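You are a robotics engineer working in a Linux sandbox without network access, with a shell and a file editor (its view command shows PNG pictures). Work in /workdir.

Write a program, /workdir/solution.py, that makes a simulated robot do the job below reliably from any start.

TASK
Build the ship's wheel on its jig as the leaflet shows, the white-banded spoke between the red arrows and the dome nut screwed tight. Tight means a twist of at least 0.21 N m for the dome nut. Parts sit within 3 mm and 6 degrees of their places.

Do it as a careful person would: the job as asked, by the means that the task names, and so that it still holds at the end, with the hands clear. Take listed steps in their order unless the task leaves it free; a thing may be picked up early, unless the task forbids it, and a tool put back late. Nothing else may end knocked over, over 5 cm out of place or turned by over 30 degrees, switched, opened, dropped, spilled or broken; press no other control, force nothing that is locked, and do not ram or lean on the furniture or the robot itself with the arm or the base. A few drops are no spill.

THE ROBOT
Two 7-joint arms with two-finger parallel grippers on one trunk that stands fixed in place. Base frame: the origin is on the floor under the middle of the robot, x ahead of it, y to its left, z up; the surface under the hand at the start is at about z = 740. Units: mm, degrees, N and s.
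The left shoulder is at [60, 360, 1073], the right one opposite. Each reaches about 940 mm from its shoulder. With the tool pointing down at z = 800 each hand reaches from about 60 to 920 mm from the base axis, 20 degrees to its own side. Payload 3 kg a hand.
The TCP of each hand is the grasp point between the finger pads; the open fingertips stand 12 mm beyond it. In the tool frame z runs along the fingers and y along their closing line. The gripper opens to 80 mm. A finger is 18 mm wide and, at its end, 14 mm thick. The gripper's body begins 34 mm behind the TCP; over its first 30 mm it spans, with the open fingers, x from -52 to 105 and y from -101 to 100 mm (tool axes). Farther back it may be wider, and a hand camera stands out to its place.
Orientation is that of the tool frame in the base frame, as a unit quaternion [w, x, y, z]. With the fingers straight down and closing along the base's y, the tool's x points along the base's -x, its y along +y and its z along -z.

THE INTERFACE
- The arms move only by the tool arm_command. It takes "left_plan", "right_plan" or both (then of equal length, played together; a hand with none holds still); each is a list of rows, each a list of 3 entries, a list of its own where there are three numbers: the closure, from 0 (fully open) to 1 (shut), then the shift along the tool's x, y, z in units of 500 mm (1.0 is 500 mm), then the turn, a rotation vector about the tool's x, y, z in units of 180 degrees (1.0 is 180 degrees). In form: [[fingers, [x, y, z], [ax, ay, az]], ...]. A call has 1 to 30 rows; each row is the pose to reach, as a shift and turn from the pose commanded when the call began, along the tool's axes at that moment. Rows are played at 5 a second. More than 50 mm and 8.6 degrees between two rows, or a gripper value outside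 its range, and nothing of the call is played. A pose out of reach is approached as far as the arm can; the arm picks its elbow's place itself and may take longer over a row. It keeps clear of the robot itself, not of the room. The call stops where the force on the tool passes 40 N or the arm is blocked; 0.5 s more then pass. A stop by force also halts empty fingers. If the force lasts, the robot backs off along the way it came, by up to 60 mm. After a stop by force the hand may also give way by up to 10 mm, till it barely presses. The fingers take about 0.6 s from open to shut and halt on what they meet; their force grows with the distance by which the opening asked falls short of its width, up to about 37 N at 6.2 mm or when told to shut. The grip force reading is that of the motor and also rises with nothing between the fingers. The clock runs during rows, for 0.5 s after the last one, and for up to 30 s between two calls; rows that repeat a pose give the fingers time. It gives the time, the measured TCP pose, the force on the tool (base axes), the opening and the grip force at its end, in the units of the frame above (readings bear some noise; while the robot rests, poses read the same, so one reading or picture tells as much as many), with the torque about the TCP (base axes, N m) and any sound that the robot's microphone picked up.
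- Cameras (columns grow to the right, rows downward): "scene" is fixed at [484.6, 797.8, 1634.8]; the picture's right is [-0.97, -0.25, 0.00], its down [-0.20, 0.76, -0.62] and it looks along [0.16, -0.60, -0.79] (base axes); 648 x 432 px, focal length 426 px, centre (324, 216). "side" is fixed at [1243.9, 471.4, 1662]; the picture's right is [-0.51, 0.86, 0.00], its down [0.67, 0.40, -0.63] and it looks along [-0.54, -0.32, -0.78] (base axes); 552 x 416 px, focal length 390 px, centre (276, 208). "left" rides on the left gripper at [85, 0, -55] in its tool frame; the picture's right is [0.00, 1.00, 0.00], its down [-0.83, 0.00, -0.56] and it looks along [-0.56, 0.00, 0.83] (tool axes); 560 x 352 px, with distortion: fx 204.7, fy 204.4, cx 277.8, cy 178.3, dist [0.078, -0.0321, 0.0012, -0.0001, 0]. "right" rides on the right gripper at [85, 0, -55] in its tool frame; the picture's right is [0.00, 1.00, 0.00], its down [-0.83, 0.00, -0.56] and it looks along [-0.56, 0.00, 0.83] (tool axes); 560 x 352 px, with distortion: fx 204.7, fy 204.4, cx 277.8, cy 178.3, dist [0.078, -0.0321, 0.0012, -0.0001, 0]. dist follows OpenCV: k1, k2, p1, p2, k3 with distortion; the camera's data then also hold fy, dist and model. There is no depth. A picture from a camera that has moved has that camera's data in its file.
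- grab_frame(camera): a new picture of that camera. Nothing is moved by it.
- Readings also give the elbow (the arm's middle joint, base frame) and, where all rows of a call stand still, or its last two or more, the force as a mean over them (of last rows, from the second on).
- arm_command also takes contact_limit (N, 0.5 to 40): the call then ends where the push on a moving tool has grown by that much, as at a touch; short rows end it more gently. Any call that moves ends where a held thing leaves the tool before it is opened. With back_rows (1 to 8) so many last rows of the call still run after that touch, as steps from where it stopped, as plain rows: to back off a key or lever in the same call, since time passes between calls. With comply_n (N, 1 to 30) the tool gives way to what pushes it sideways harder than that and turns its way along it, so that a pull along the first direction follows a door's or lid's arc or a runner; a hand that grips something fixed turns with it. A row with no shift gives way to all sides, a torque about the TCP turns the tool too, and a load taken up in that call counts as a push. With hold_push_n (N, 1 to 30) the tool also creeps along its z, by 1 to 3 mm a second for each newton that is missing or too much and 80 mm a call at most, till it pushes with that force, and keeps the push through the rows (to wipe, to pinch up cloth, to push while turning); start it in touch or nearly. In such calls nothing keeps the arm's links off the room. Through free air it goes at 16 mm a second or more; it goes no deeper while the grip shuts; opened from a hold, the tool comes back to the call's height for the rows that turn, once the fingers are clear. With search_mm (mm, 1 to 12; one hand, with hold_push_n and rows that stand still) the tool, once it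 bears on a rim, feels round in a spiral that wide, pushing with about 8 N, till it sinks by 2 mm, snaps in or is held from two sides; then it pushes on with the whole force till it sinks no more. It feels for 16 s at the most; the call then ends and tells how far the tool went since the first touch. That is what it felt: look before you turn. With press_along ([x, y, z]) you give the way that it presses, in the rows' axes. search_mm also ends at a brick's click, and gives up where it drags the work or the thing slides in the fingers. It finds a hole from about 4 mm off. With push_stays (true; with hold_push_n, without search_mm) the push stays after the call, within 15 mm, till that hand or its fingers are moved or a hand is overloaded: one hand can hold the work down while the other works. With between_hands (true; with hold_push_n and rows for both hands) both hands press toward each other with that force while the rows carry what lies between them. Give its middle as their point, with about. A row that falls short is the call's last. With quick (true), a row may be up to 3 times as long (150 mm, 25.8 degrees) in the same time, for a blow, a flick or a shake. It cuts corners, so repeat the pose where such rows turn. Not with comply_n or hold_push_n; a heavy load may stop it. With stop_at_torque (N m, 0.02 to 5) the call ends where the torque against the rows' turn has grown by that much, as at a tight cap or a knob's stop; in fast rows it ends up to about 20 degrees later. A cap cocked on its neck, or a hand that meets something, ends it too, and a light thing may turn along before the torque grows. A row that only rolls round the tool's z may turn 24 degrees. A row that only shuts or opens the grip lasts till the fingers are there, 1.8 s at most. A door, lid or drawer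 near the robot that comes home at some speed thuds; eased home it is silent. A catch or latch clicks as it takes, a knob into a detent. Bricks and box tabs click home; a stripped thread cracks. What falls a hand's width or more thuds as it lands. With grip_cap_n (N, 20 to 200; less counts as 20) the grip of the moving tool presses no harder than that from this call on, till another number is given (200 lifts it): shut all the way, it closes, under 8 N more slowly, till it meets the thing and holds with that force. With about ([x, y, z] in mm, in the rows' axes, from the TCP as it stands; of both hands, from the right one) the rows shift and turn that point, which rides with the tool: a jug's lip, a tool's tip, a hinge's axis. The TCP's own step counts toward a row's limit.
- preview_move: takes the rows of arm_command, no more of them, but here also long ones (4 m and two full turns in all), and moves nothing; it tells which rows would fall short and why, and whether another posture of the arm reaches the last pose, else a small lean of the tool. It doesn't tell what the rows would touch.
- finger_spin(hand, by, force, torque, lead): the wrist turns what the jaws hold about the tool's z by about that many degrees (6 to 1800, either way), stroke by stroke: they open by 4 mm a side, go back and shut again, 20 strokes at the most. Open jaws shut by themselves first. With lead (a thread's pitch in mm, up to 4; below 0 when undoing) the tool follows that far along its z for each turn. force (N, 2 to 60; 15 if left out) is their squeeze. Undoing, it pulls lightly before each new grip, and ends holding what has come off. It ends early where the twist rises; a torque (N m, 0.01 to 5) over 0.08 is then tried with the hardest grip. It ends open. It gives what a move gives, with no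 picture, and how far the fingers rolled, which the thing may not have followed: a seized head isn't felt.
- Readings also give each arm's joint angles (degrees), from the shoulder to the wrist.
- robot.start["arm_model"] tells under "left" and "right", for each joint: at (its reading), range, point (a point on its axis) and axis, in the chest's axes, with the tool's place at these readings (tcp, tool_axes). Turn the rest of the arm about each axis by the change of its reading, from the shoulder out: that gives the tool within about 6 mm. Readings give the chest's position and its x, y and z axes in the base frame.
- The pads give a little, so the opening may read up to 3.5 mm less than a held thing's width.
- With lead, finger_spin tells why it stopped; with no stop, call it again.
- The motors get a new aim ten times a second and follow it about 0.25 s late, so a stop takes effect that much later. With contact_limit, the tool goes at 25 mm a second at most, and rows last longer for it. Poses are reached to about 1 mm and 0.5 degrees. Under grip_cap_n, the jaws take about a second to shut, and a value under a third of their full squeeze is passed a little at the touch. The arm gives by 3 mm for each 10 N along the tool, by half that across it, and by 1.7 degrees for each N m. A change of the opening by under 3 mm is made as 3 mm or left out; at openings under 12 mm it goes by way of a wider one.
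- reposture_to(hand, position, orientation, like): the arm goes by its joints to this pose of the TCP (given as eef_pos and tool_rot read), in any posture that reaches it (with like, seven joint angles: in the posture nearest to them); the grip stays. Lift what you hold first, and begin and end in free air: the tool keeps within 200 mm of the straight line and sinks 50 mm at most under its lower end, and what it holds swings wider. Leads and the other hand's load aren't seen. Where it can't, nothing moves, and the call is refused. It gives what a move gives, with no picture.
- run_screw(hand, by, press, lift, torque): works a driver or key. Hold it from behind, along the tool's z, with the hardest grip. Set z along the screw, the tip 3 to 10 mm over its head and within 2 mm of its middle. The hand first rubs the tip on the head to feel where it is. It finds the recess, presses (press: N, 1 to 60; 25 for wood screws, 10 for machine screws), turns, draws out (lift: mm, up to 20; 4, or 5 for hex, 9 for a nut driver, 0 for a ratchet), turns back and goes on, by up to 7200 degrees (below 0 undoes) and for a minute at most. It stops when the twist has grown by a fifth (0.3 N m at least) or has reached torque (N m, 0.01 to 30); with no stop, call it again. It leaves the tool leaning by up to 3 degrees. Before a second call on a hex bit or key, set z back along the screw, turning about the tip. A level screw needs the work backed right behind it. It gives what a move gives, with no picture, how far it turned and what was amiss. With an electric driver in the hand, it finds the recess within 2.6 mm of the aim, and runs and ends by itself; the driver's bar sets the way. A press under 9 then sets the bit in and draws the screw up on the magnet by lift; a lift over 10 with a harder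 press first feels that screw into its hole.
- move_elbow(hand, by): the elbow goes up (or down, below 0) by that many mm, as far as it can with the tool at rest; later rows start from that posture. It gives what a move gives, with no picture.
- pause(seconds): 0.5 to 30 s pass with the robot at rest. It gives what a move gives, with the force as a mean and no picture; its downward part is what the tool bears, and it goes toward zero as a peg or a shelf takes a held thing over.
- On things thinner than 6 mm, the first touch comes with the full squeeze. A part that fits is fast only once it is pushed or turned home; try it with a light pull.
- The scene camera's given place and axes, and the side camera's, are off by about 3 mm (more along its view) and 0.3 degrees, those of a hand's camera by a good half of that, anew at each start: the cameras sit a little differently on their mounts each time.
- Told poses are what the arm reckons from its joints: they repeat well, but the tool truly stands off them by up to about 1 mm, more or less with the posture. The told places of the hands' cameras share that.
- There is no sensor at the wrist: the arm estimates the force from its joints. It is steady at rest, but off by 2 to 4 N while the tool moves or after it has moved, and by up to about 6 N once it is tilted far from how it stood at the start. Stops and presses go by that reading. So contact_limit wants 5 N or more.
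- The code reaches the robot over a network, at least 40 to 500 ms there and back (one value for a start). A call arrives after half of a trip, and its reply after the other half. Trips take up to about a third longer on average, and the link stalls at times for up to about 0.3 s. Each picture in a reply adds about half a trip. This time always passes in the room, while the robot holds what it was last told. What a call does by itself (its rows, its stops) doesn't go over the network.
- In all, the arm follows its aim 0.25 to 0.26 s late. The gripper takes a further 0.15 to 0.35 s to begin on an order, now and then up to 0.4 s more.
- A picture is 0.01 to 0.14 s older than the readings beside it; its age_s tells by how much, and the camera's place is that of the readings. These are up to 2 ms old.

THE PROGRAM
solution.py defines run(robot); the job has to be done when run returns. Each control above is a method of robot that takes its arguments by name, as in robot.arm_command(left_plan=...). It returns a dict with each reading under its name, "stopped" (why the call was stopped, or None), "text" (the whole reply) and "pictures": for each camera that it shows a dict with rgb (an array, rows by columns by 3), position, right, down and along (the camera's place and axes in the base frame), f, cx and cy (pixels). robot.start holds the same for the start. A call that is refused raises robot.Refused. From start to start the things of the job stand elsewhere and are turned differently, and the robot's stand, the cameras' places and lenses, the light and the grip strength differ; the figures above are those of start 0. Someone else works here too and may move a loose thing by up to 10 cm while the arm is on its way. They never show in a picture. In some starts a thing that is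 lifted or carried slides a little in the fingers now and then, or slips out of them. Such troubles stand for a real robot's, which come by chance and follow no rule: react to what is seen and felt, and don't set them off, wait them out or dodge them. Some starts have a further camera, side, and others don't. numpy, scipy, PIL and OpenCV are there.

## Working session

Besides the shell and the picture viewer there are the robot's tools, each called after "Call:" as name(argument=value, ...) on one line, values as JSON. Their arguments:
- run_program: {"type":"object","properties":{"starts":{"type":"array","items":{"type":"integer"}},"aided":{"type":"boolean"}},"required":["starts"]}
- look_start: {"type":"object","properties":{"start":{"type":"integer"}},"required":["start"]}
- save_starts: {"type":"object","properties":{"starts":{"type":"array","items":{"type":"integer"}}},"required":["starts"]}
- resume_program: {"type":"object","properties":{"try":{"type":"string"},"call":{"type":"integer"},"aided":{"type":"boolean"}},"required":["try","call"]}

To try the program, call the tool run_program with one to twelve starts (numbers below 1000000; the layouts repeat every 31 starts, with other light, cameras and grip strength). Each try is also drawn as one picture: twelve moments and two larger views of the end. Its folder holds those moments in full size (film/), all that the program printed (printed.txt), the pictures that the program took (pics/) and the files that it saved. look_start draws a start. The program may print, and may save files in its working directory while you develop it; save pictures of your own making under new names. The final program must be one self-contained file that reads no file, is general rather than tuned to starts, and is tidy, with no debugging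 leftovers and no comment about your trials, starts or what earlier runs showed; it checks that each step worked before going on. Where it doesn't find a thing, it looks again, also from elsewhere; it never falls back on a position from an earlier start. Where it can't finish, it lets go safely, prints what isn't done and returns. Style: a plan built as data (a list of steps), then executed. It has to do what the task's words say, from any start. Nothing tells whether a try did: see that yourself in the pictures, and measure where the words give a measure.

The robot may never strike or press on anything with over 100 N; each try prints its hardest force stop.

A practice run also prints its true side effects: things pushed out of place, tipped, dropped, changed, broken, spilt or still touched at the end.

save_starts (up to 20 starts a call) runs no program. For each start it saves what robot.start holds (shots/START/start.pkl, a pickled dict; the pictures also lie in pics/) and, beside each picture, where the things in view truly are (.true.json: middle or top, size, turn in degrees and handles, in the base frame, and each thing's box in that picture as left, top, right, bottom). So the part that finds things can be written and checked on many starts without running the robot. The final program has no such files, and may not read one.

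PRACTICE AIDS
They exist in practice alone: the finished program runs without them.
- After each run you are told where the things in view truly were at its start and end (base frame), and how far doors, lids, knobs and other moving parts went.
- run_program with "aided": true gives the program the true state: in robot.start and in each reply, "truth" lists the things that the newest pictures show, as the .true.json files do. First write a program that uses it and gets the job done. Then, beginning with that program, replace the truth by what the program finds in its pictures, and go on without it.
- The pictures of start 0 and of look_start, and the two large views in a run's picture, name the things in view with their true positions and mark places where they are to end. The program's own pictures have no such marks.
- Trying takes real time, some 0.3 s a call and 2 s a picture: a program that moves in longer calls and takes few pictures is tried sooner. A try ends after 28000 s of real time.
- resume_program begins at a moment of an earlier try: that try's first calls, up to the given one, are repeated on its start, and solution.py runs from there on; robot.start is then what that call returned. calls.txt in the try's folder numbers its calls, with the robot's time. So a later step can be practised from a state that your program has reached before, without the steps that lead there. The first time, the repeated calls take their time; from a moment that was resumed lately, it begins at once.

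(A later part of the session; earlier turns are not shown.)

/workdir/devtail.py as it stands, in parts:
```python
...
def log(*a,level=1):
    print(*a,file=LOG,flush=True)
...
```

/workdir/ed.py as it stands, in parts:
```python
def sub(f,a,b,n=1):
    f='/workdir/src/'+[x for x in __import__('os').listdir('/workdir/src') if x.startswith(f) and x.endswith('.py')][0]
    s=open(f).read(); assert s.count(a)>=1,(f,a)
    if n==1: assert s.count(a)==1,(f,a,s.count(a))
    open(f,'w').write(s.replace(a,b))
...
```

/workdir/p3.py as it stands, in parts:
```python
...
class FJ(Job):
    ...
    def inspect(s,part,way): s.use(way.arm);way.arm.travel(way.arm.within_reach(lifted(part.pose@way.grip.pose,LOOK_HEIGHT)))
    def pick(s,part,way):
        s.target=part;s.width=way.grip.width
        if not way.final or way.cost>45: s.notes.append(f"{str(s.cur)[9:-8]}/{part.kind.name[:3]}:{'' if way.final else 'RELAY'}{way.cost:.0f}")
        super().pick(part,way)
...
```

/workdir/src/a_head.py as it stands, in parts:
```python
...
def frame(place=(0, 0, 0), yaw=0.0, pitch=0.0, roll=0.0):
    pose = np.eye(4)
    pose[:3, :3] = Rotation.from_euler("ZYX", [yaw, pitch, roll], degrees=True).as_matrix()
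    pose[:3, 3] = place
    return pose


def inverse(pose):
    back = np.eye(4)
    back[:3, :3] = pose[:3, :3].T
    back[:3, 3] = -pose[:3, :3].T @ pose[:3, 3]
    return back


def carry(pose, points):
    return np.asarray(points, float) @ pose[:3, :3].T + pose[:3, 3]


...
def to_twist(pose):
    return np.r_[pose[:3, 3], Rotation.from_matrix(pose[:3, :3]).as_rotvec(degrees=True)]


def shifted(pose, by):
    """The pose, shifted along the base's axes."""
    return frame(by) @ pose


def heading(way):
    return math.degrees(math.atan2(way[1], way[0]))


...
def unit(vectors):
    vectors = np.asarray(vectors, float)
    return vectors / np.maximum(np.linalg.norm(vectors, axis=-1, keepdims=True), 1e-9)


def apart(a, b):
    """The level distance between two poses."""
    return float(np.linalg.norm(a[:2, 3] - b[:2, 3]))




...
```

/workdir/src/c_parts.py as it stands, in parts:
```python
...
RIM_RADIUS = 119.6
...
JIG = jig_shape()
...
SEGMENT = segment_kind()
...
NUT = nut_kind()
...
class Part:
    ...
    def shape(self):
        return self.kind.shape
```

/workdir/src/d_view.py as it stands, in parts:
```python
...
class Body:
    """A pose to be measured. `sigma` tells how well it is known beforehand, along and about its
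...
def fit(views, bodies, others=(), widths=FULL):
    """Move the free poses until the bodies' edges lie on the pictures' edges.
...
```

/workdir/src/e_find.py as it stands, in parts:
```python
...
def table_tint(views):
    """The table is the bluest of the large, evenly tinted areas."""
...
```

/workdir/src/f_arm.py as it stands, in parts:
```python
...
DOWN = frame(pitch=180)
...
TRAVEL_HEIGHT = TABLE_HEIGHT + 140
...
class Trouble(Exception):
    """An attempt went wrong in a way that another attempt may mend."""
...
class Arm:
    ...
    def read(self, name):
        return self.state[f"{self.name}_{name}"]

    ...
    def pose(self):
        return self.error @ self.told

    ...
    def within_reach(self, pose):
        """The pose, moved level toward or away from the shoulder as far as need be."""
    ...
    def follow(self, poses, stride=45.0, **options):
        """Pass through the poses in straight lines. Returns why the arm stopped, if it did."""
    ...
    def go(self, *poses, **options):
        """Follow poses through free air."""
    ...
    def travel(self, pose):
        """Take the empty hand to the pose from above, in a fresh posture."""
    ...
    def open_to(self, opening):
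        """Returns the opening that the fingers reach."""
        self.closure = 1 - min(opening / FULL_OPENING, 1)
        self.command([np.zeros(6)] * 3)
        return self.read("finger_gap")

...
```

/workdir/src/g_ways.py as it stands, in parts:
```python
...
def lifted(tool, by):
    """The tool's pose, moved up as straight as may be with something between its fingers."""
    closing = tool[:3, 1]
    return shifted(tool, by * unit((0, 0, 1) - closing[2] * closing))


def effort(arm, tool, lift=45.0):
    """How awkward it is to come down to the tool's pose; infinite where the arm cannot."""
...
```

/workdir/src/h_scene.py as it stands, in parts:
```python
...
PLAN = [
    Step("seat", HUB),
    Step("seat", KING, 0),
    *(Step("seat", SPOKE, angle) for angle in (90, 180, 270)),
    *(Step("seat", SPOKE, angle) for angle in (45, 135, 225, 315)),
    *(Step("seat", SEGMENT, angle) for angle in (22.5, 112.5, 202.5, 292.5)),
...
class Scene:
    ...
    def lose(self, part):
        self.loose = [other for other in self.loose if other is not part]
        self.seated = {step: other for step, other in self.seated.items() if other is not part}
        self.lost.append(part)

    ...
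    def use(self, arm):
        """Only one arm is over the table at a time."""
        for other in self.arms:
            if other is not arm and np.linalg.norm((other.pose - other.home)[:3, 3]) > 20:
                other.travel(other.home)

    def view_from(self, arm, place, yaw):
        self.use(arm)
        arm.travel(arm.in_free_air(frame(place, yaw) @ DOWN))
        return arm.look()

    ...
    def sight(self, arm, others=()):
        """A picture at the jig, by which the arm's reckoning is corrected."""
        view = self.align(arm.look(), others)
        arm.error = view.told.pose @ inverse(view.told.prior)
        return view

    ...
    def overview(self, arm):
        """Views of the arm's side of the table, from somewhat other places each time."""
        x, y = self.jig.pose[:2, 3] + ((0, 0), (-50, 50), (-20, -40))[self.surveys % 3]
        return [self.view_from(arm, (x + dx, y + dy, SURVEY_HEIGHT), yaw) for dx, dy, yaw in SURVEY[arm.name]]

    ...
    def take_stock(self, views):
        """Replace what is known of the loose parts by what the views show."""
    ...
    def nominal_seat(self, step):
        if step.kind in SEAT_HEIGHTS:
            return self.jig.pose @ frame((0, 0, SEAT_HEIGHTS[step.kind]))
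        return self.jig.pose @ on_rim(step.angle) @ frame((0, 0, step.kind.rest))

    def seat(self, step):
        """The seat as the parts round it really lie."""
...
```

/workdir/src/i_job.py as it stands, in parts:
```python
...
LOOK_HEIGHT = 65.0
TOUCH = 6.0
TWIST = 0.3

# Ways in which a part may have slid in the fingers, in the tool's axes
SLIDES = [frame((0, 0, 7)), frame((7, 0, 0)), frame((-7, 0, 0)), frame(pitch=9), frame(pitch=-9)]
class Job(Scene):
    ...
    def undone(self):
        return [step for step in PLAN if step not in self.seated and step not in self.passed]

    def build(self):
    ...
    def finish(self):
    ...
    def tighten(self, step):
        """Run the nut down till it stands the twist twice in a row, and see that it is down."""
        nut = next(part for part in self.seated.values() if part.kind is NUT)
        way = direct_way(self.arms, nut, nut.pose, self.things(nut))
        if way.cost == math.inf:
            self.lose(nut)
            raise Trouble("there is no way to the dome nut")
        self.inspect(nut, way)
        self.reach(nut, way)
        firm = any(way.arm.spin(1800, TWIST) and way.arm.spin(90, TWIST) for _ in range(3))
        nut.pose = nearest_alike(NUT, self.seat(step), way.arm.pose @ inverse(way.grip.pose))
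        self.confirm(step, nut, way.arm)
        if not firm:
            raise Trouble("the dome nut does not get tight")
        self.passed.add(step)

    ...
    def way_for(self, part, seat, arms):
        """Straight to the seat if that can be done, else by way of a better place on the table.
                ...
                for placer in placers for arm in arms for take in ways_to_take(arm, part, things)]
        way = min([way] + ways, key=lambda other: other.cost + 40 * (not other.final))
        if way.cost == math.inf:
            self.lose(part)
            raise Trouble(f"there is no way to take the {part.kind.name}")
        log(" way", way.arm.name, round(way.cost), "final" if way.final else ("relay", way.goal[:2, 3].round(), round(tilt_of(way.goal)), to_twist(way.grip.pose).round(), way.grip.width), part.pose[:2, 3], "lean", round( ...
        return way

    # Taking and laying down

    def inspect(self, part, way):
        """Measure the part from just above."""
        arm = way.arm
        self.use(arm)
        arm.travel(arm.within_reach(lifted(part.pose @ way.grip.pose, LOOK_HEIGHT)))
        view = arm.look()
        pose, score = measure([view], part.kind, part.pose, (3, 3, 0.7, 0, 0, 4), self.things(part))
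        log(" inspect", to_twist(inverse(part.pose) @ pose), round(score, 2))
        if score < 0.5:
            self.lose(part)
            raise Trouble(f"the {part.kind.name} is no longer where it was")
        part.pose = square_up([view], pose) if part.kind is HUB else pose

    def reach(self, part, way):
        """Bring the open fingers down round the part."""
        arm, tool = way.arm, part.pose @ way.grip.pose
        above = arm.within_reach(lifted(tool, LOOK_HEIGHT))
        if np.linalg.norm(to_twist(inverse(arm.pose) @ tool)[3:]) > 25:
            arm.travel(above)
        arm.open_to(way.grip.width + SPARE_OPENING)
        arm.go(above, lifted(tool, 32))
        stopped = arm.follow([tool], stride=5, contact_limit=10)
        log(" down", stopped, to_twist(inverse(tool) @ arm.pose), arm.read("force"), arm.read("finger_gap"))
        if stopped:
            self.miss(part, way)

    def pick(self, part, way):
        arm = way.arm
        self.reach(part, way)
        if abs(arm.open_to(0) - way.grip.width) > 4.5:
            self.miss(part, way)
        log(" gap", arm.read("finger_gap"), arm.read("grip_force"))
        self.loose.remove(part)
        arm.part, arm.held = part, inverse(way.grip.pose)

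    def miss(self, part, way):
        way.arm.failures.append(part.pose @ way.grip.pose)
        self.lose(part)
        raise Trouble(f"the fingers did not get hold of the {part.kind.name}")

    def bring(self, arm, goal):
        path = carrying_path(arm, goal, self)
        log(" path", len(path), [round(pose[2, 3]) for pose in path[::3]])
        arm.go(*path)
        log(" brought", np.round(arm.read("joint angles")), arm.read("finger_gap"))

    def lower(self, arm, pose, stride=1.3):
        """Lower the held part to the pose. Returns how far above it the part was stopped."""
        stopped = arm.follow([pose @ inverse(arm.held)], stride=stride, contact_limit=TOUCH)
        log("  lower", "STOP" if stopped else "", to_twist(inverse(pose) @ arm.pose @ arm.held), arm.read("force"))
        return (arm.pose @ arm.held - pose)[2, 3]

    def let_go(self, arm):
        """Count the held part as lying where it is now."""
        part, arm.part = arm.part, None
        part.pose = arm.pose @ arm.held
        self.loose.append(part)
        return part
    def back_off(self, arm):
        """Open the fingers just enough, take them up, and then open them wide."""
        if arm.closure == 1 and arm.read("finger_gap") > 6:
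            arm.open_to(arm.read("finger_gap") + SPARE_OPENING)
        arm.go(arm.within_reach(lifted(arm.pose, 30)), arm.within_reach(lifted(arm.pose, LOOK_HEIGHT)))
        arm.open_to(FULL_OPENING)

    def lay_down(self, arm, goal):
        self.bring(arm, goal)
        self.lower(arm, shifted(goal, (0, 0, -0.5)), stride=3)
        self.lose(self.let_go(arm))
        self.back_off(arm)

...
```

```bash
cd /workdir && cat src/e_find.py; cat build.py devtail.py t_drop.py R L ed.py
```

```text
# ---------------------------------------------------------------------------------------------
# Finding things by their colour and outline

CELL = 2.0


def ramp(value, low, high):
    return np.clip((value - low) / (high - low), 0, 1)


def table_tint(views):
    """The table is the bluest of the large, evenly tinted areas."""
    tints = np.concatenate([v.tint[::2, ::2][v.smooth[::2, ::2, 1] > 60] for v in views])
    counts, reds, yellows = np.histogram2d(tints[:, 0], tints[:, 1], bins=60, range=[[-0.3, 0.3]] * 2)
    counts = cv2.GaussianBlur(counts, (0, 0), 1.2)
    peaks = np.argwhere((counts >= cv2.dilate(counts, np.ones((5, 5)))) & (counts > 0.2 * counts.max()))
    i, j = min(peaks, key=lambda peak: peak.sum())
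    return np.array([reds[i], yellows[j]]) + 0.005


def stuff_of(tint, stuff):
    """How much tints (red over green, green over blue, less the table's) look like that stuff."""
    red, yellow = tint[..., 0], tint[..., 1]
    if stuff == "wood":
        return ramp(red - 0.5 * yellow, 0.04, 0.11) * ramp(red - 0.7 * yellow, 0, 0.08) * ramp(red, 0.85, 0.7)
    if stuff == "brass":
        return ramp(yellow, 0.38, 0.58) * ramp(0.85 * yellow - red, 0, 0.1)
    if stuff == "plywood":
        return ramp(yellow, 0.1, 0.18) * ramp(yellow, 0.5, 0.4) * ramp(red - 0.5 * yellow, 0.12, 0.05)
    if stuff == "red":
        return ramp(red - 0.7 * yellow, 0.35, 0.6)
    return ramp(red + yellow, 0.17, 0.3)


class Chart:
    """What several views show of a level plane, drawn as seen from above."""

    def __init__(self, views, low, high, height):
        self.low = np.array(low, float)
        xs, ys = (np.arange(a, b, CELL) for a, b in zip(low, high))
        grid = np.stack(np.meshgrid(xs, ys, [height], indexing="ij"), -1)[:, :, 0]
        self.tints, self.weights = [], []
        for view in views:
            sight = grid - view.pose[:3, 3]
            sharpness = (np.abs(sight[..., 2]) / np.linalg.norm(sight, axis=-1) ** 2 * 300) ** 3
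            coarse = view.shows(grid[::3, ::3].reshape(-1, 3)).reshape(grid[::3, ::3].shape[:2])
            coarse = cv2.erode(coarse.astype(np.uint8), np.ones((3, 3), np.uint8))
            shown = coarse.repeat(3, 0).repeat(3, 1)[:len(xs), :len(ys)]
            self.tints.append(sample(view.tint, view.pixels(grid)) - view.table)
            self.weights.append(shown * sharpness)
        self.seen = sum(self.weights) > 0.01

    def layer(self, stuff):
        total = sum(w * stuff_of(t, stuff) for t, w in zip(self.tints, self.weights))
        return (total / (sum(self.weights) + 1e-3)).astype(np.float32)

    def place(self, cell):
        return self.low + CELL * np.array(cell)

    def cell(self, place):
        return np.round((np.asarray(place)[..., :2] - self.low) / CELL).astype(int)


def paint(image, pixels, value):
    """Fill the hull of the pixels (column, row)."""
    cv2.fillConvexPoly(image, cv2.convexHull(np.round(pixels * 16).astype(np.int32)), float(value), shift=4)


def corners_of(shape, pose):
    return [carry(pose, solid.reshape(-1, 3)) for solid in shape.solids]


def footprint(shape, pose, low, size):
    """The cells, counted from the corner `low`, that a shape covers."""
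    mask = np.zeros(size, np.uint8)
    for corners in corners_of(shape, pose):
        paint(mask, (corners[:, :2] - low)[:, ::-1] / CELL, 1)
    return mask


def disc(radius):
    return cv2.getStructuringElement(cv2.MORPH_ELLIPSE, (2 * round(radius / CELL) + 1,) * 2)


class Relief:
    """The height of the table and of the things on it, each spread by a margin."""

    LOW, SIZE = np.array((0.0, -900.0)), (650, 900)

    def __init__(self, things, margin):
        heights = np.full(self.SIZE, TABLE_HEIGHT, np.float32)
        solids = [corners for thing in things for corners in corners_of(thing.shape, thing.pose)]
        for corners in sorted(solids, key=lambda corners: corners[:, 2].max()):
            paint(heights, (corners[:, :2] - self.LOW)[:, ::-1] / CELL, corners[:, 2].max())
        self.heights = cv2.dilate(heights, disc(margin))

    def under(self, points):
        cells = np.clip(np.round((points[..., :2] - self.LOW) / CELL).astype(int), 0, np.subtract(self.SIZE, 1))
        return self.heights[cells[..., 0], cells[..., 1]]


def outline_peaks(chart, layer, shape, yaws, least, most):
    """Places and turns at which the shape's footprint is filled and its surroundings are not."""
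    half = int((shape.radius + np.linalg.norm(shape.middle[:2]) + 16) / CELL)
    best, turns = np.zeros(layer.shape, np.float32), np.zeros(layer.shape)
    for yaw in yaws:
        inner = footprint(shape, frame(yaw=yaw), np.full(2, -half * CELL), (2 * half + 1,) * 2)
        ring = cv2.dilate(inner, disc(10)) - cv2.dilate(inner, disc(2))
        score = cv2.filter2D(layer, -1, inner / inner.sum() - ring / ring.sum(), borderType=cv2.BORDER_CONSTANT)
        turns[score > best] = yaw
        best = np.maximum(best, score)
    cells = np.argwhere((best > least) & (best >= cv2.dilate(best, disc(14))))
    cells = sorted(cells, key=lambda cell: -best[tuple(cell)])[:most]
    return [(chart.place(cell), turns[tuple(cell)]) for cell in cells]


def find_jig(views, low, high):
    """The jig as a measured body, or None."""
    height = TABLE_HEIGHT + JIG_THICKNESS
    chart = Chart(views, low, high, height)
    red = chart.layer("red")
    for place, _ in outline_peaks(chart, chart.layer("plywood"), JIG, [0], 0.3, 3):
        ways = chart.place(np.argwhere(red > 0.4)) - place
        ways = ways[np.linalg.norm(ways, axis=1) < JIG_RADIUS + 5]
        if len(ways) > 20:
            jig = Body(frame([*place, height], heading(np.median(ways, axis=0))), (8, 8, 3, 0, 0, 5), JIG)
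            if fit(best_views(views, jig, 3), [jig], widths=FULL)[0] > 0.5:
                return jig
    return None


def best_views(views, body, count, points=None):
    """The views that show most of the body, or of some points on it, and from nearest."""
    points = carry(body.pose, body.shape.points[::17] if points is None else points)

    def worth(view):
        return view.shows(points).mean() ** 3 / np.linalg.norm(view.pose[:3, 3] - body.pose[:3, 3]) ** 2

    ranked = sorted(((worth(view), k) for k, view in enumerate(views)), reverse=True)
    return [views[k] for value, k in ranked[:count] if value > 0.2 * ranked[0][0]]


def stuff_at(views, points, stuff, others=()):
    """How much the points that the views show look like that stuff, on average."""
    values = [np.zeros(0)]
    for view in views:
        shown = points[view.shows(points, others)]
        if len(shown):
            values.append(stuff_of(sample(view.tint, view.pixels(shown)[None])[0] - view.table, stuff))
    return float(np.concatenate(values).sum() / (len(np.concatenate(values)) + 1))


@lru_cache(maxsize=None)
def core_points(shape, count=60):
    """Points spread evenly just under the surface of a shape."""
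    pool = np.concatenate([corners.mean(0) + share * (corners - corners.mean(0))
                           for corners in corners_of(shape, np.eye(4)) for share in (0.75, 0.4)])
    chosen, distances = [], np.full(len(pool), np.inf)
    for _ in range(count):
        chosen.append(pool[np.argmax(distances)])
        distances = np.minimum(distances, np.linalg.norm(pool - chosen[-1], axis=1))
    return np.array(chosen)


def measure(views, kind, pose, sigma, others=(), widths=FULL):
    """Fit a part to the views from a first guess. Returns its pose and a score from 0 to 1."""
    body = Body(pose, sigma, kind.shape)
    share = fit(views, [body], others, widths)[0]
    filled = stuff_at(views, carry(body.pose, core_points(kind.shape)), kind.stuff, others)
    return body.pose, min(share, 1.0) * float(ramp(filled, 0.1, 0.55))


def best_of(measurements):
    return max(measurements, key=lambda measurement: measurement[1])


def overlap(first, second):
    a, b = (footprint(part.shape, part.pose, first.pose[:2, 3] - 120, (120, 120)) for part in (first, second))
    return (a & b).sum() / max(min(a.sum(), b.sum()), 1)


def square_up(views, pose):
    """The hub's slots repeat every 45 degrees, but its square bore only every 90."""
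    choices = [pose, pose @ frame(yaw=45)]
    shares = [fit(views, [Body(choice, shape=BORE)], widths=(0.7,))[0] for choice in choices]
    return choices[int(np.argmax(shares))]


def band_of(views, pose):
    """How little the middle of a spoke's shaft looks like wood."""
    points = carry(pose, [(x, y, 3) for x in np.linspace(-50, -35, 8) for y in (-3, 0, 3)])
    return 1 - stuff_at(best_views(views, Body(pose, shape=SPOKE.shape), 2), points, "wood")


def find_parts(views, low, high):
    """Parts that lie flat on the table, best first."""
    chart = Chart(views, low, high, TABLE_HEIGHT + 11)
    layers = {stuff: chart.layer(stuff) for stuff in ("wood", "brass")}
    searches = [(SPOKE, range(0, 360, 4), 22, [np.eye(4), frame((-29, 0, 0), 180)]),
                (HUB, [0], 3, HUB.twins), (CAP, [0], 3, CAP.twins),
                (SEGMENT, range(0, 360, 10), 26, [np.eye(4), frame((-3, 0, 0), 180)]), (NUT, [0], 6, NUT.twins)]
    found = []
    for kind, yaws, most, twins in searches:
        for place, yaw in outline_peaks(chart, layers[kind.stuff], kind.shape, yaws, 0.22, most):
            guess = Part(kind, frame([*place, TABLE_HEIGHT + kind.rest], yaw))
            if any(score > 0.6 and other.shape.radius > 1.2 * kind.shape.radius and overlap(guess, other) > 0.4
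                   for score, other in found):
                continue
            near = best_views(views, guess, 2)
            pose, score = best_of(measure(near, kind, guess.pose @ twin, (5, 5, 1, 0, 0, 8), (), ROUGH) for twin in twins)
            if score > 0.58:
                found.append((score, Part(kind, square_up(near, pose) if kind is HUB else pose)))
    parts = []
    for score, part in sorted(found, key=lambda pair: -pair[0] * pair[1].shape.radius ** 0.3):
        if all(overlap(part, other) < 0.3 for other in parts):
            parts.append(part)
    bands = [band_of(views, part.pose) if part.kind is SPOKE else 0 for part in parts]
    if max(bands, default=0) > 0.5:
        parts[int(np.argmax(bands))].kind = KING
    return parts


def covered(view, things):
    """Which pixels of the view the things cover."""
    mask = np.zeros(view.rgb.shape[:2], np.uint8)
    for thing in things:
        for corners in corners_of(thing.shape, thing.pose):
            pixels = view.pixels(corners)
            if (pixels[:, 0] > -900).sum() > 2:
                paint(mask, pixels[pixels[:, 0] > -900], 1)
    return cv2.dilate(mask, np.ones((3, 3), np.uint8)) > 0


def evidence(view, stuff, things=()):
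    """An image: 1 where the view shows that stuff, -1 where it does not, and 0 where the things
    that are known already leave it open."""
    image = (2 * stuff_of(view.tint - view.table, stuff) - 1).astype(np.float32)
    things = [thing for thing in things if thing.shape is not JIG]
    image[covered(view, things) & (image < 0)] = 0
    alike = [thing for thing in things if thing.shape is LEAFLET or thing.kind.stuff == stuff]
    image[covered(view, alike + view.blockers)] = 0
    image = cv2.GaussianBlur(image, (0, 0), 1.0)
    image[[0, -1]] = image[:, [0, -1]] = 0
    return image


def evolve(poses, worth, spread, rounds=14):
    """Improve on a crowd of poses by varying the best ones. Returns those and their worth, best first."""
    random = np.random.default_rng(0)
    for k in range(rounds):
        best = poses[np.argsort(-worth(poses))[:120]]
        twists = random.normal(size=(12 * len(best), 6)) * spread * 0.85 ** k
        changes = np.tile(np.eye(4), (len(twists), 1, 1))
        changes[:, :3, :3] = Rotation.from_rotvec(twists[:, 3:], degrees=True).as_matrix()
        changes[:, :3, 3] = twists[:, :3]
        poses = np.r_[best, best.repeat(12, 0) @ changes]
    values = worth(poses)
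    return poses[np.argsort(-values)], np.sort(values)[::-1]


def mean_evidence(views, images, points, poses):
    """For each of many poses, the mean evidence at the points that ride with it."""
    values = []
    for some in np.array_split(poses, len(poses) // 5000 + 1):
        places = points @ some[:, :3, :3].transpose(0, 2, 1) + some[:, None, :3, 3]
        values.append(sum(sample(image, view.pixels(places)).mean(1) for view, image in zip(views, images)))
    return np.concatenate(values) / len(views)


def find_leaflet(views, jig):
    """The leaflet's stand beyond the jig, by the pattern of its pictures, or None."""
    pictures, paper = leaflet_marks()
    foot = frame((0, 0, -JIG_THICKNESS)) @ jig.pose
    views = best_views(views, Body(foot @ frame((240, 0, 0)), shape=LEAFLET), 5, pictures)
    if not views:
        return None
    images = [evidence(view, "print") for view in views]
    poses = np.array([foot @ frame((x, y, 0), yaw) for x, y, yaw in
                      product(range(150, 350, 14), range(-160, 170, 14), range(-20, 21, 5))])
    poses, values = evolve(poses, lambda p: mean_evidence(views, images, pictures, p) - mean_evidence(views, images, paper, p),
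                           np.array((5, 5, 0, 0, 0, 2)), 8)
    log("leaflet", to_twist(inverse(foot) @ poses[0]), values[0])
    return Body(poses[0], shape=LEAFLET) if values[0] > 0.5 else None


def halo_points(shape, lie):
    """Points in a level ring round a shape that lies so."""
    low = np.full(2, -140.0)
    outline = cv2.findContours(cv2.dilate(footprint(shape, lie, low, (140, 140)), disc(12)),
                               cv2.RETR_EXTERNAL, cv2.CHAIN_APPROX_NONE)[0][0][:, 0, ::-1]
    places = low + CELL * outline[::len(outline) // 20]
    return np.c_[places, np.zeros(len(places))]


def find_fallen(views, kind, place, things, likely):
    """A part that lies anyhow near a place, even on other things, or at one of the likely poses.
    Returns its pose and a score."""
    images = [evidence(view, kind.stuff, things) for view in views]
    surplus = [np.maximum(image, 0) for image in images]
    spots = place + np.array(list(product(range(-120, 121, 10), repeat=2)))
    floors = np.minimum(Relief(things, 8).under(spots), TABLE_HEIGHT + 40)
    guesses = list(likely)
    for pitch, roll in kind.lies:
        lie = frame(pitch=pitch, roll=roll) @ frame(-kind.shape.middle)
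        core, halo = carry(lie, core_points(kind.shape)), halo_points(kind.shape, lie)
        headings = np.array(turns(0, 12) if kind.stuff == "wood" else turns(0, 45 if pitch % 180 else 360))
        poses = np.tile(headings, (len(spots), 1, 1))
        poses[:, :3, 3] = np.c_[spots, floors - core[:, 2].min()].repeat(len(headings), 0)
        poses, values = evolve(poses, lambda p: mean_evidence(views, images, core, p) - mean_evidence(views, surplus, halo, p),
                               np.array((4, 4, 4, 6, 5, 5)))
        log("   lie", pitch, to_twist(poses[0]), values[0])
        guesses += [poses[0] @ lie @ twin for twin in kind.twins if values[0] > 0.05]
    rough = [measure(views, kind, guess, (4, 4, 4, 12, 12, 12), things, ROUGH) for guess in guesses]
    rough = [(pose, score) for pose, score in rough if kind.stuff == "wood" or tilt_of(pose) < 150]
    rough = sorted(rough, key=lambda measurement: -measurement[1])[:3]
    log("   rough", [(to_twist(pose).round().tolist(), round(score, 2)) for pose, score in rough])
    return best_of([(None, 0)] + [measure(views, kind, pose, (3, 3, 3, 8, 8, 8), things) for pose, _ in rough])
"""python3 build.py [extra.py]: concatenates src/*.py (+ a development tail) into solution.py"""
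import glob,sys
parts=[open(f).read().rstrip('\n') for f in sorted(glob.glob('/workdir/src/*.py'))]
parts+=[open(f).read().rstrip('\n') for f in sys.argv[1:]]
open('/workdir/solution.py','w').write('\n\n\n'.join(parts)+'\n')
import pickle, time
np.set_printoptions(precision=2,suppress=True,linewidth=200)
LOG=open('log.txt','w')
KEPT=[]
def log(*a,level=1):
    print(*a,file=LOG,flush=True)
def keep(arm,view):
    KEPT.append(dict(name=arm.name,tcp=arm.pose,gap=arm.read('finger_gap'),mount=arm.mount.pose,table=arm.table,t=arm.state['t']))
    log('   look',len(KEPT)-1,arm.name,'t',arm.state['t'],level=2)
    pickle.dump(KEPT,open('kept.pkl','wb'))
import random,os
DROP_P={'hub':.7,'spoke':.35,'white-banded spoke':.35,'segment':.35,'cap':.9,'dome nut':.9}
_bring=Job.bring
_dropped=Counter()
def bring(self,arm,goal):
    rng=random.Random(time.time())
    path=carrying_path(arm,goal,self)
    key=(len(self.seated))
    over=[k for k,p in enumerate(path) if apart(p@arm.held,self.jig.pose)<175]
    if apart(goal,self.jig.pose)<150 and not _dropped[key] and over and rng.random()<DROP_P[arm.part.kind.name]:
        _dropped[key]+=1
        k=rng.choice(over+over[-1:])
        log("FORCED",arm.part.kind.name,k,len(path))
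        gap=arm.read("finger_gap")
        poses=path[:k+1]
        if len(poses)>4: arm.go(*poses[:-3]);poses=poses[-3:]
        else: arm.go(poses[0])
        # open while moving
        rows=[arm.aim]
        for pose in poses+path[k+1:k+2]:
            start,twist=rows[-1],to_twist(inverse(arm.error@rows[-1])@pose)
            n=math.ceil(max(np.linalg.norm(twist[:3])/45,np.linalg.norm(twist[3:])/8,.1))
            rows+=[start@from_twist(twist*(i+1)/n) for i in range(n)]
        rows=rows[1:]+rows[-1:]*2
        plan=[]
        for i,r in enumerate(rows):
            t=to_twist(inverse(arm.aim)@r)
            plan.append([1.0 if i<len(rows)-6 else 1-(gap+14)/80,(t[:3]/500).tolist(),(t[3:]/180).tolist()])
        arm.state=self.robot.arm_command(**{f"{arm.name}_plan":plan});arm.aim=arm.told
        arm.open_to(gap+25)
        arm.go(arm.within_reach(shifted(arm.pose,(0,0,25))))
        arm.held=inverse(arm.pose)@shifted(arm.pose,(0,0,-25))@arm.held
        raise Trouble("forced drop")
    _dropped[key]+=0 if apart(goal,self.jig.pose)>150 else 1
    _bring(self,arm,goal)
Job.bring=bring
#!/usr/bin/env python3
import sys,glob,re
for r in sys.argv[1:]:
  for d in sorted(glob.glob(f'/workdir/runs/{r}*')):
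    out=[];same=None
    for l in open(d+'/log.txt'):
        l=re.sub(r' +',' ',l.strip());n=[float(x) for x in re.findall(r'-?\d+\.?\d*',l)];t=None
        if l.startswith('STEP'):
            t=re.sub(r'STEP (seat|start) the |white-banded | degrees|STEP | the wheel| the dome nut','',l).replace('spoke at ','s').replace('segment at ','g').replace('dome ','')
            if t==same: t='+'
            else: same=t;t='|'+t
        elif l.startswith('TROUBLE'):
            t=None if 'forced' in l else re.sub(r'TROUBLE (the )?','!',l)[:46]
            if t and 'slipped' in t: t='!SLIP'
        elif l.startswith('DROPPED'): t='drop(r%d,z%d)'%((n[6]**2+n[7]**2)**.5,n[8])
        elif l.startswith('search'):
            if 'None' in l: t='?none'
            else:
                import numpy as np
                from scipy.spatial.transform import Rotation as Ro
                R=Ro.from_rotvec(n[5:8],degrees=True).as_matrix()
                t='?%s(%d,%d,%d t%d %.2f)'%(l.split()[1][:3],*n[2:5],np.degrees(np.arccos(np.clip(R[2,2],-1,1))),n[8])
        elif l.startswith('way') and 'relay' in l:
            t='relay%s%d'%(l.split()[1][0],n[0])
            if out and out[-1].startswith('relay'): out.pop()
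        elif l.startswith('BLOCKED'): t='B'
        elif l.startswith('FELT'): t='F%.1f'%n[0]
        elif l.endswith('slid'): t='slid'
        elif l.startswith(('MOVED','END','lag')): t=l[:70]
        elif l.startswith('stock') and 'missing {}' not in l: t=l[l.index('missing'):]
        if t: out.append(t)
    s=' '.join(out)
    s=re.sub(r'(\|[\w.]+ )(?=\|)','',s)
    print('==',d.split('/')[-1],s[:2600])
#!/bin/bash
# L run [from-pattern]
sed -n "/${2:-^stock}/,\$p" runs/$1*/log.txt | grep -v -E "^ *(cmd|swing|look)" | cut -c1-${3:-190}
def sub(f,a,b,n=1):
    f='/workdir/src/'+[x for x in __import__('os').listdir('/workdir/src') if x.startswith(f) and x.endswith('.py')][0]
    s=open(f).read(); assert s.count(a)>=1,(f,a)
    if n==1: assert s.count(a)==1,(f,a,s.count(a))
    open(f,'w').write(s.replace(a,b))
def span(f,a,b,new):
    f='/workdir/src/'+[x for x in __import__('os').listdir('/workdir/src') if x.startswith(f) and x.endswith('.py')][0]
    s=open(f).read(); assert s.count(a)==1,(f,a,s.count(a))
    i=s.index(a);j=s.index(b,i+1) if b else len(s)
    open(f,'w').write(s[:i]+new+s[j:])
```

```bash
cd /workdir && cat > /tmp/e1.py <<'EOF'
from ed import *
sub('i','''        if way.cost == math.inf:
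            self.lose(part)
            raise Trouble(f"there is no way to take the {part.kind.name}")
        log(" way", way.arm.name,''','''        log(" way", None) if way.arm is None else log(" way", way.arm.name,''')
sub('i','''    # Taking and laying down

''','''    # Taking and laying down

    def take(self, part, seat=None):
        """Pick the part up; unless it can then go straight to the seat, lay it down at a better place."""
        way = self.way_for(part, seat, self.arms)
        if way.arm:
            self.inspect(part, way)
            way = self.way_for(part, seat, [way.arm])
        if way.arm:
            self.pick(part, way)
            if not way.final:
                self.lay_down(way.arm, way.goal)
        elif part.kind is NUT and apart(part.pose, self.jig.pose) < RIM_RADIUS:
            self.dig_out(part)
        else:
            self.lose(part)
            raise Trouble(f"there is no way to take the {part.kind.name}")
        return way

    def dig_out(self, nut):
        """One move toward freeing a nut that lies between two spokes, where the fingers have no room:
        push it away from the rim, take the segment out, push it out through the gap."""
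        step = min((step for step in PLAN if step.kind is SEGMENT), key=lambda step: apart(self.seat(step), nut.pose))
        outward = self.jig.pose @ frame(yaw=step.angle)
        if step not in self.seated:
            self.shove(nut, carry(outward, (RIM_RADIUS + 8, 0, 0)))
        elif apart(nut.pose, self.jig.pose) > 70:
            self.shove(nut, carry(outward, (62, 0, 0)))
        else:
            self.loose.append(self.seated.pop(step))
            self.take(self.loose[-1])

    def shove(self, part, target):
        """Push a part that lies on the jig to the target, with the fingertips just over the wheel."""
        middle = carry(part.pose, part.shape.middle)[:2]
        ahead, height = unit(target[:2] - middle), self.jig.pose[2, 3] + SHOVE_HEIGHT
        strokes = [(arm, [frame((*place, height), heading(ahead) + turn) @ DOWN
                          for place in (middle - 28 * ahead, target[:2] - 20 * ahead)])
                   for arm in self.arms for turn in (0, 180)]
        arm, (first, last) = min(strokes, key=lambda stroke: sum(effort(stroke[0], tool) for tool in stroke[1]))
        self.lose(part)
        self.use(arm)
        arm.travel(arm.within_reach(lifted(first, LOOK_HEIGHT)))
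        self.sight(arm, [part])
        arm.open_to(8)
        arm.go(lifted(first, 30))
        stopped = arm.follow([first], stride=3, contact_limit=TOUCH) or arm.follow([last], stride=3, contact_limit=TOUCH)
        log(" shove", part.pose[:3, 3], target, stopped, to_twist(inverse(last) @ arm.pose), arm.read("force"))
        part.pose = shifted(part.pose, (arm.pose - first)[:3, 3] * (1, 1, 0))
        self.back_off(arm)

''')
sub('i','''TWIST = 0.3
''','''TWIST = 0.3
SHOVE_HEIGHT = 34.0
''')
EOF
python3 /tmp/e1.py && python3 build.py devtail.py && python3 -c "import solution" && cat p3.py
```

```text
exec(open('dev.py').read())
L={**pickle.load(open('lay0.pkl','rb')),**pickle.load(open('lay1.pkl','rb'))}
def layout(s):
    J,F=L[s];J=frame([round((J[0,3]-35)/50)*50+35,round((J[1,3]-20)/50)*50+20,752])
    P=[]
    for t in truth(s):
        if any(np.linalg.norm(np.array(t['centre'][:2])-q.c)<5 for q in P): continue
        k=KING if 'king' in t['name'] else SPOKE if 'spoke' in t['name'] else SEGMENT if 'segment' in t['name'] else HUB
        p=frame([*t['centre'][:2],740+k.rest],t['yaw'])
        if k in SPOKES:p=p@frame((15.0,0,0))
        P.append(Part(k,p));P[-1].c=np.array(t['centre'][:2])
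    for name,p,sc in F:
        k={'segment':SEGMENT,'cap':CAP,'nut':NUT}.get(name)
        if k and all(np.linalg.norm(p[:2,3]-q.c)>45 for q in P) and sum(q.kind is k for q in P)<(8 if k is SEGMENT else 1) and p[0,3]<J[0,3]+330 and p[1,3]<J[1,3]+150:
            P.append(Part(k,p));P[-1].c=p[:2,3]
    V=[mk(f) for f in glob.glob(f'/workdir/shots/{s}/pics/000_s*.png')]
    V=[v for v in V if (v.pose[:3,3]-J[:3,3]-(230,0,0))@(-.866,0,.5)>150]
    return J,P,(find_leaflet(V,Body(J,shape=JIG)) if V else None)
class Fake:
    class Refused(Exception): pass
    def __init__(s,k):
        s.start=pickle.load(open(f'shots/{k}/start.pkl','rb'));s.st=dict(s.start);s.worst=(99,'');s.rows=0;s.j7=[0,0]
    def put(s,arm,pose,check=True):
        n=arm.name;s.st=dict(s.st)
        s.st[n+'_eef_pos']=pose[:3,3].tolist();s.st[n+'_tool_rot']=np.roll(Rotation.from_matrix(pose[:3,:3]).as_quat(),1).tolist()
        j=arm.posture(pose)
        if check:
            j[6]=s.st[n+'_joint angles'][6]+wrap(j[6]-s.st[n+'_joint angles'][6]);s.j7=[min(s.j7[0],j[6]),max(s.j7[1],j[6])]
            if j[3]<37 or j[3]>170: print('   REACH',s.job.cur,j.round())
        s.st[n+'_joint angles']=j.tolist();s.st['stopped']=None
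        J=s.job
        if J.jig and check:
            pts=carry(pose,gripper_points(s.st[n+'_finger_gap']))
            th=[t for t in J.things() if t is not J.target]
            c=clearance(pts,th)
            if arm.part and s.carrying: c=min(c,clearance(carry(pose@arm.held,arm.part.shape.points[::3]),th))
            if c<s.worst[0]: s.worst=(round(c,1),str(J.cur),s.carrying)
    def arm_command(s,left_plan=None,right_plan=None,**o):
        arm=s.job.arms[left_plan is None];plan=left_plan or right_plan;base=arm.told;prev=np.zeros(6)
        for c,t,r in plan:
            tw=np.r_[np.multiply(t,500),np.multiply(r,180)];d=to_twist(inverse(from_twist(prev))@from_twist(tw));prev=tw
            assert np.linalg.norm(d[:3])<50 and np.linalg.norm(d[3:])<8.6
            s.st[arm.name+'_finger_gap']=max(80*(1-c),s.job.width if c==1 else 0)
            s.put(arm,base@from_twist(tw));s.rows+=1
        return s.st
    def reposture_to(s,hand,position,orientation,like):
        p=frame(position);p[:3,:3]=Rotation.from_quat(np.roll(orientation,-1)).as_matrix();s.put(s.job.arms[hand=='right'],p,False);return s.st
Arm.look=lambda s:None
class FJ(Job):
    cur=None;target=None;width=0
    def attempt(s,step): s.cur=step;super().attempt(step)
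    def inspect(s,part,way): s.use(way.arm);way.arm.travel(way.arm.within_reach(lifted(part.pose@way.grip.pose,LOOK_HEIGHT)))
    def pick(s,part,way):
        s.target=part;s.width=way.grip.width
        if not way.final or way.cost>45: s.notes.append(f"{str(s.cur)[9:-8]}/{part.kind.name[:3]}:{'' if way.final else 'RELAY'}{way.cost:.0f}")
        super().pick(part,way)
    def bring(s,arm,goal):
        t=time.time();path=carrying_path(arm,goal,s);s.tp=max(s.tp,time.time()-t)
        arm.go(path[0]);s.robot.carrying=True;arm.go(*path[1:]);s.robot.carrying=False
    def measure_held(s,arm,near): arm.part.pose=arm.pose@arm.held
    def confirm(s,step,part,arm): s.accept(step,part)
    def screw(s,arm,nut): s.tight=True
    def recheck(s,v): pass
    def survey_again(s): raise SystemExit
    def find_lost(s):
        for p in s.lost:
            s.views_round(p.pose[:2,3]);p.pose=frame((*p.pose[:2,3],740+p.kind.rest),yaw_of(levelled(p.pose)));s.loose.append(p)
        s.lost=[]
def setup(k):
    R=Fake(k);j=FJ(R);R.job=j;R.carrying=False;j.notes=[];j.tp=0
    J,j.loose,j.leaflet=layout(k);j.jig=Body(J,shape=JIG)
    for a in j.arms:a.leaflet=j.leaflet
    j.area=cv2.convexHull(np.float32([t.pose[:2,3] for t in j.things()]))
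    return R,j
if __name__=='__main__':
  for k in (range(int(sys.argv[1]),31,2) if len(sys.argv)==2 else map(int,sys.argv[2:])):
    R,j=setup(k);t=time.time()
    try: j.build();j.finish()
    except SystemExit: pass
    print(k,j.jig.pose[:2,3],'leaflet' if j.leaflet else 'NOLEAF','undone',len(j.undone()),'worst',R.worst,'J7',np.round(R.j7),'rows',R.rows,'%.0fs path %.1f'%(time.time()-t,j.tp),j.notes,flush=True)
```

```bash
cd /workdir && ls runs | tail -20 && cat t_grip.py | head -60 && tail -60 runs/022_start22/calls.txt | cut -c1-150
```

```text
011_start2
012_start2
013_start2
014_start2
015_start2
016_start2
017_start10
018_start0
019_start10
019_start22
019_start4
020_start22
021_start22
022_start15
022_start22
022_start25
023_start13
023_start19
023_start2
024_start4
def run(robot):
    j=Job(robot);j.survey()
    nut=next(p for p in j.loose if p.kind is NUT)
    arm=j.arms[1]
    def refind():
        j.lose(nut);j.find_lost()
    def trial(tag,tool,width,cap=None):
        way=Way(0,arm,Grip(inverse(nut.pose)@tool,width))
        j.inspect(nut,way);j.reach(nut,way)
        arm.closure=1.0
        arm.command([np.zeros(6)]*8,**({'grip_cap_n':cap} if cap else {'grip_cap_n':200}));g0=arm.read('finger_gap')
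        t=arm.pose
        s=arm.follow([shifted(t,(0,0,20))],stride=10);g1=arm.read('finger_gap')
        arm.command([np.zeros(6)]*25);g2=arm.read('finger_gap')
        print(tag,cap,g0,g1,g2,arm.read('grip_force'),s,flush=True)
        arm.follow([shifted(t,(0,0,1))],stride=3,contact_limit=6)
        arm.open_to(width+9);j.back_off(arm);refind()
    for tip,cap in ((16,None),(18,None),(20,None),(21.5,None),(20,20)):
        trial(('dome',tip),frame((*nut.pose[:2,3],740+tip+12),0)@DOWN,25,cap)
    # lay it on its side
    yaw=wrap(yaw_of(nut.pose),60)
    tool=frame((*nut.pose[:2,3],748),yaw)@DOWN@frame(pitch=-35)@frame((0,0,-11))
    way=Way(0,arm,Grip(inverse(nut.pose)@tool,32));j.inspect(nut,way);j.pick(nut,way)
    c=nut.pose[:3,3]
    arm.go(shifted(arm.pose,(0,0,30)))
    goal=frame((*c[:2],756),yaw)@DOWN@frame(pitch=40)@frame((0,0,-11))
    arm.go(shifted(goal,(0,0,25)));arm.follow([goal],stride=3,contact_limit=6)
    j.lose(j.let_go(arm));j.back_off(arm);j.find_lost()
    print('side',to_twist(nut.pose),tilt_of(nut.pose))
    for kind,tip,cap in (('corner',10,None),('corner',15,None),('corner',18,None),('corner',20,None),('axial',11,None),('axial',17,None),('axial',20,None),('axial',20,20)):
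        if tilt_of(nut.pose)<60: print('upright');break
        ax=heading(nut.pose[:2,2])
        p=carry(nut.pose,(0,0,7 if kind=='corner' else 13))
        trial((kind,tip),frame((*p[:2],740+tip+12),wrap(ax+(0 if kind=='corner' else 90),180))@DOWN,32 if kind=='corner' else 26.7,cap)
455 899.9 s reposture_to
456 900.0 s grab_frame
457 906.5 s reposture_to
458 910.7 s reposture_to
459 912.0 s arm_command
460 912.2 s grab_frame
461 914.1 s arm_command
462 915.4 s arm_command
463 917.7 s arm_command
464 919.4 s arm_command
465 925.1 s arm_command
466 925.4 s grab_frame
467 926.9 s arm_command
468 933.6 s arm_command
469 934.8 s arm_command
470 936.7 s arm_command
471 938.0 s arm_command
472 939.7 s arm_command
473 940.8 s arm_command
474 941.0 s grab_frame
475 942.5 s arm_command
476 946.4 s reposture_to
477 949.4 s reposture_to
478 950.7 s arm_command
479 951.0 s grab_frame
480 953.0 s arm_command
481 954.3 s arm_command
482 956.5 s arm_command
483 958.2 s arm_command
484 961.5 s arm_command
485 961.7 s grab_frame
486 963.3 s arm_command
487 965.4 s arm_command
488 983.0 s arm_command
489 1035.1 s finger_spin
490 1036.9 s arm_command
491 1038.2 s arm_command
492 1039.9 s arm_command
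493 1041.0 s arm_command
494 1041.2 s grab_frame
495 1042.6 s reposture_to
496 1043.7 s arm_command
497 1043.9 s grab_frame
498 1046.1 s arm_command
499 1047.5 s arm_command
500 1049.8 s arm_command
501 1115.7 s finger_spin
502 1163.9 s finger_spin
503 1177.0 s finger_spin
504 1178.3 s arm_command
505 1180.2 s arm_command
506 1181.3 s arm_command
507 1181.5 s grab_frame
508 1184.9 s reposture_to
509 1185.2 s grab_frame
510 1189.0 s reposture_to
511 1189.2 s grab_frame
512 1193.1 s reposture_to
513 1193.3 s grab_frame
514 1199.5 s reposture_to
```

```bash
cd /workdir && grep -E "^calibrated|^leaflet|^stock" runs/022_start22/log.txt | cut -c1-700
cat > t_nut.py <<'EOF'
import random,os
JIG_AT=%JIG%
DROPS=%DROPS%
_bring=Job.bring
def bring(self,arm,goal):
    if arm.part.kind is NUT and apart(goal,self.jig.pose)<20 and DROPS:
        r,a,h=DROPS.pop(0)
        c=carry(self.jig.pose@frame(yaw=a),(r,0,0))
        g=shifted(goal,(*(c[:2]-goal[:2,3]),0))
        _bring(self,arm,g)
        arm.follow([shifted(g,(0,0,752+h-g[2,3]))@inverse(arm.held)],stride=5,contact_limit=6)
        log("FORCED nut",r,a,h)
        arm.open_to(45)
        arm.go(arm.within_reach(shifted(arm.pose,(0,0,25))))
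        arm.held=inverse(arm.pose)@shifted(arm.pose,(0,0,-25))@arm.held
        raise Trouble("forced drop")
    _bring(self,arm,goal)
Job.bring=bring
ATTEMPTS=30
def run(robot):
    job=Job(robot)
    job.jig=Body(frame((*JIG_AT,752)),shape=JIG)
    for step in PLAN:
        if step.action=='seat':
            job.seated[step]=Part(step.kind,job.nominal_seat(step))
        if step.action=='start': break
        if step.action=='check': job.passed.add(step)
    views=[]
    for arm in job.arms:
        job.use(arm)
        vs=[job.view_from(arm,(*job.jig.pose[:2,3],TRAVEL_HEIGHT),arm.side*yaw) for yaw in (45,-45,-135,-205)]
        arm.mount.sigma[:]=(2,2,2,.3,.3,.3)
        jig=Body(job.jig.pose,(3,3,0,0,0,1),JIG)
        print(fit(vs,[jig],list(job.seated.values())),to_twist(jig.pose))
        arm.mount.sigma[:]=0
        job.jig=Body(jig.pose,shape=JIG)
        own=vs+job.overview(arm)
        arm.table=table_tint(own)
        for v in own: v.table=arm.table
        views+=own
    for step in job.seated: job.seated[step].pose=job.nominal_seat(step)
    job.area=cv2.convexHull(np.float32([job.jig.pose[:2,3]+d for d in ((-200,100),(100,100),(100,-520),(-200,-520))]))
    job.take_stock(views)
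    job.build();job.finish()
    log("END", [str(step) for step in job.undone()])
EOF
```

```text
calibrated left [735.32  69.1  752.     0.     0.     0.09] [-2.   -1.76  1.03 -0.15  0.13 -0.  ] 0.8425099256573427
calibrated right [735.79  69.93 752.     0.     0.    -0.1 ] [ 0.88  1.5  -2.93 -0.03 -0.04 -0.07] 0.8885824428072069
leaflet [224.43 103.81   0.     0.     0.   -10.58] 1.0642498
stock [('spo', 735, 382), ('spo', 883, 356), ('spo', 639, 330), ('spo', 836, 343), ('spo', 783, 388), ('whi', 688, 384), ('spo', 598, 429), ('spo', 552, 352), ('seg', 802, -304), ('cap', 792, -426), ('seg', 586, -289), ('seg', 688, -359), ('seg', 516, -318), ('seg', 590, -405), ('hub', 913, -220), ('seg', 778, -144), ('seg', 584, -176), ('seg', 675, -166), ('dom', 609, -80)] missing {}
```

```bash
cd /workdir && sed -e 's/%JIG%/(735.5,69.5)/' -e 's/%DROPS%/[(85,247.5,25),(66,112.5,25),(75,200,40)]/' t_nut.py > /tmp/t_nut.py && python3 build.py devtail.py /tmp/t_nut.py && python3 -c "import solution"
```

```text
(no output)
```

Call:
resume_program(try="022_start22", call=475)

```text
start 22: the program ran to its end; ended at 1837 s after 328 calls; force stops 0; side effects: none; picture: runs/025_start22/film.png
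truly, at the start (base frame, mm): wheel hub middle [912.0, -220.0, 758.0], turned -104.0 degrees; wheel spoke middle [781.0, 373.0, 751.0], turned 86.0 degrees; rim segment middle [590.0, -402.0, 750.0], turned -102.0 degrees; wheel spoke middle [638.0, 346.0, 751.0], turned -88.0 degrees; rim segment middle [779.0, -144.0, 750.0], turned -177.0 degrees; king spoke middle [687.0, 369.0, 751.0], turned 87.0 degrees; rim segment middle [514.0, -319.0, 750.0], turned 13.0 degrees; wheel spoke middle [881.0, 341.0, 751.0], turned 90.0 degrees; rim segment middle [584.0, -289.0, 750.0], turned 1.0 degrees; wheel spoke middle [550.0, 368.0, 751.0], turned -86.0 degrees; rim segment middle [586.0, -176.0, 750.0], turned -163.0 degrees; wheel spoke middle [735.0, 398.0, 751.0], turned -90.0 degrees; rim segment middle [685.0, -359.0, 750.0], turned 10.0 degrees; wheel spoke middle [836.0, 359.0, 751.0], turned -91.0 degrees; rim segment middle [673.0, -165.0, 750.0], turned -49.0 degrees; wheel spoke middle [598.0, 414.0, 751.0], turned 90.0 degrees
truly, at the end (base frame, mm): wheel hub middle [735.0, 70.0, 770.0], turned -90.0 degrees; wheel spoke middle [809.0, 143.0, 763.0], turned 45.0 degrees; rim segment middle [689.0, -39.0, 762.0], turned -113.0 degrees; wheel spoke middle [661.0, -3.0, 763.0], turned -135.0 degrees; rim segment middle [626.0, 25.0, 762.0], turned -158.0 degrees; king spoke middle [839.0, 70.0, 763.0], turned 0.0 degrees; rim segment middle [843.0, 25.0, 762.0], turned -22.0 degrees; wheel spoke middle [662.0, 143.0, 763.0], turned 135.0 degrees; rim segment middle [691.0, 179.0, 762.0], turned 112.0 degrees; wheel spoke middle [735.0, -34.0, 763.0], turned -90.0 degrees; rim segment middle [780.0, 177.0, 762.0], turned 67.0 degrees; wheel spoke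 middle [632.0, 69.0, 763.0], turned 180.0 degrees; rim segment middle [627.0, 114.0, 762.0], turned 158.0 degrees; wheel spoke middle [808.0, -3.0, 763.0], turned -45.0 degrees; rim segment middle [779.0, -39.0, 762.0], turned -67.0 degrees; wheel spoke middle [736.0, 173.0, 763.0], turned 90.0 degrees
[np.float64(0.8321369489271014)] [735.2   69.24 752.     0.     0.    -0.03]
[np.float64(0.882446329218872)] [735.98  69.83 752.     0.     0.    -0.07]
start the dome nut: forced drop
start the dome nut: the fingers did not get hold of the dome nut
start the dome nut: the fingers did not get hold of the dome nut
start the dome nut: the fingers did not get hold of the dome nut
start the dome nut: forced drop
start the dome nut: forced drop
```

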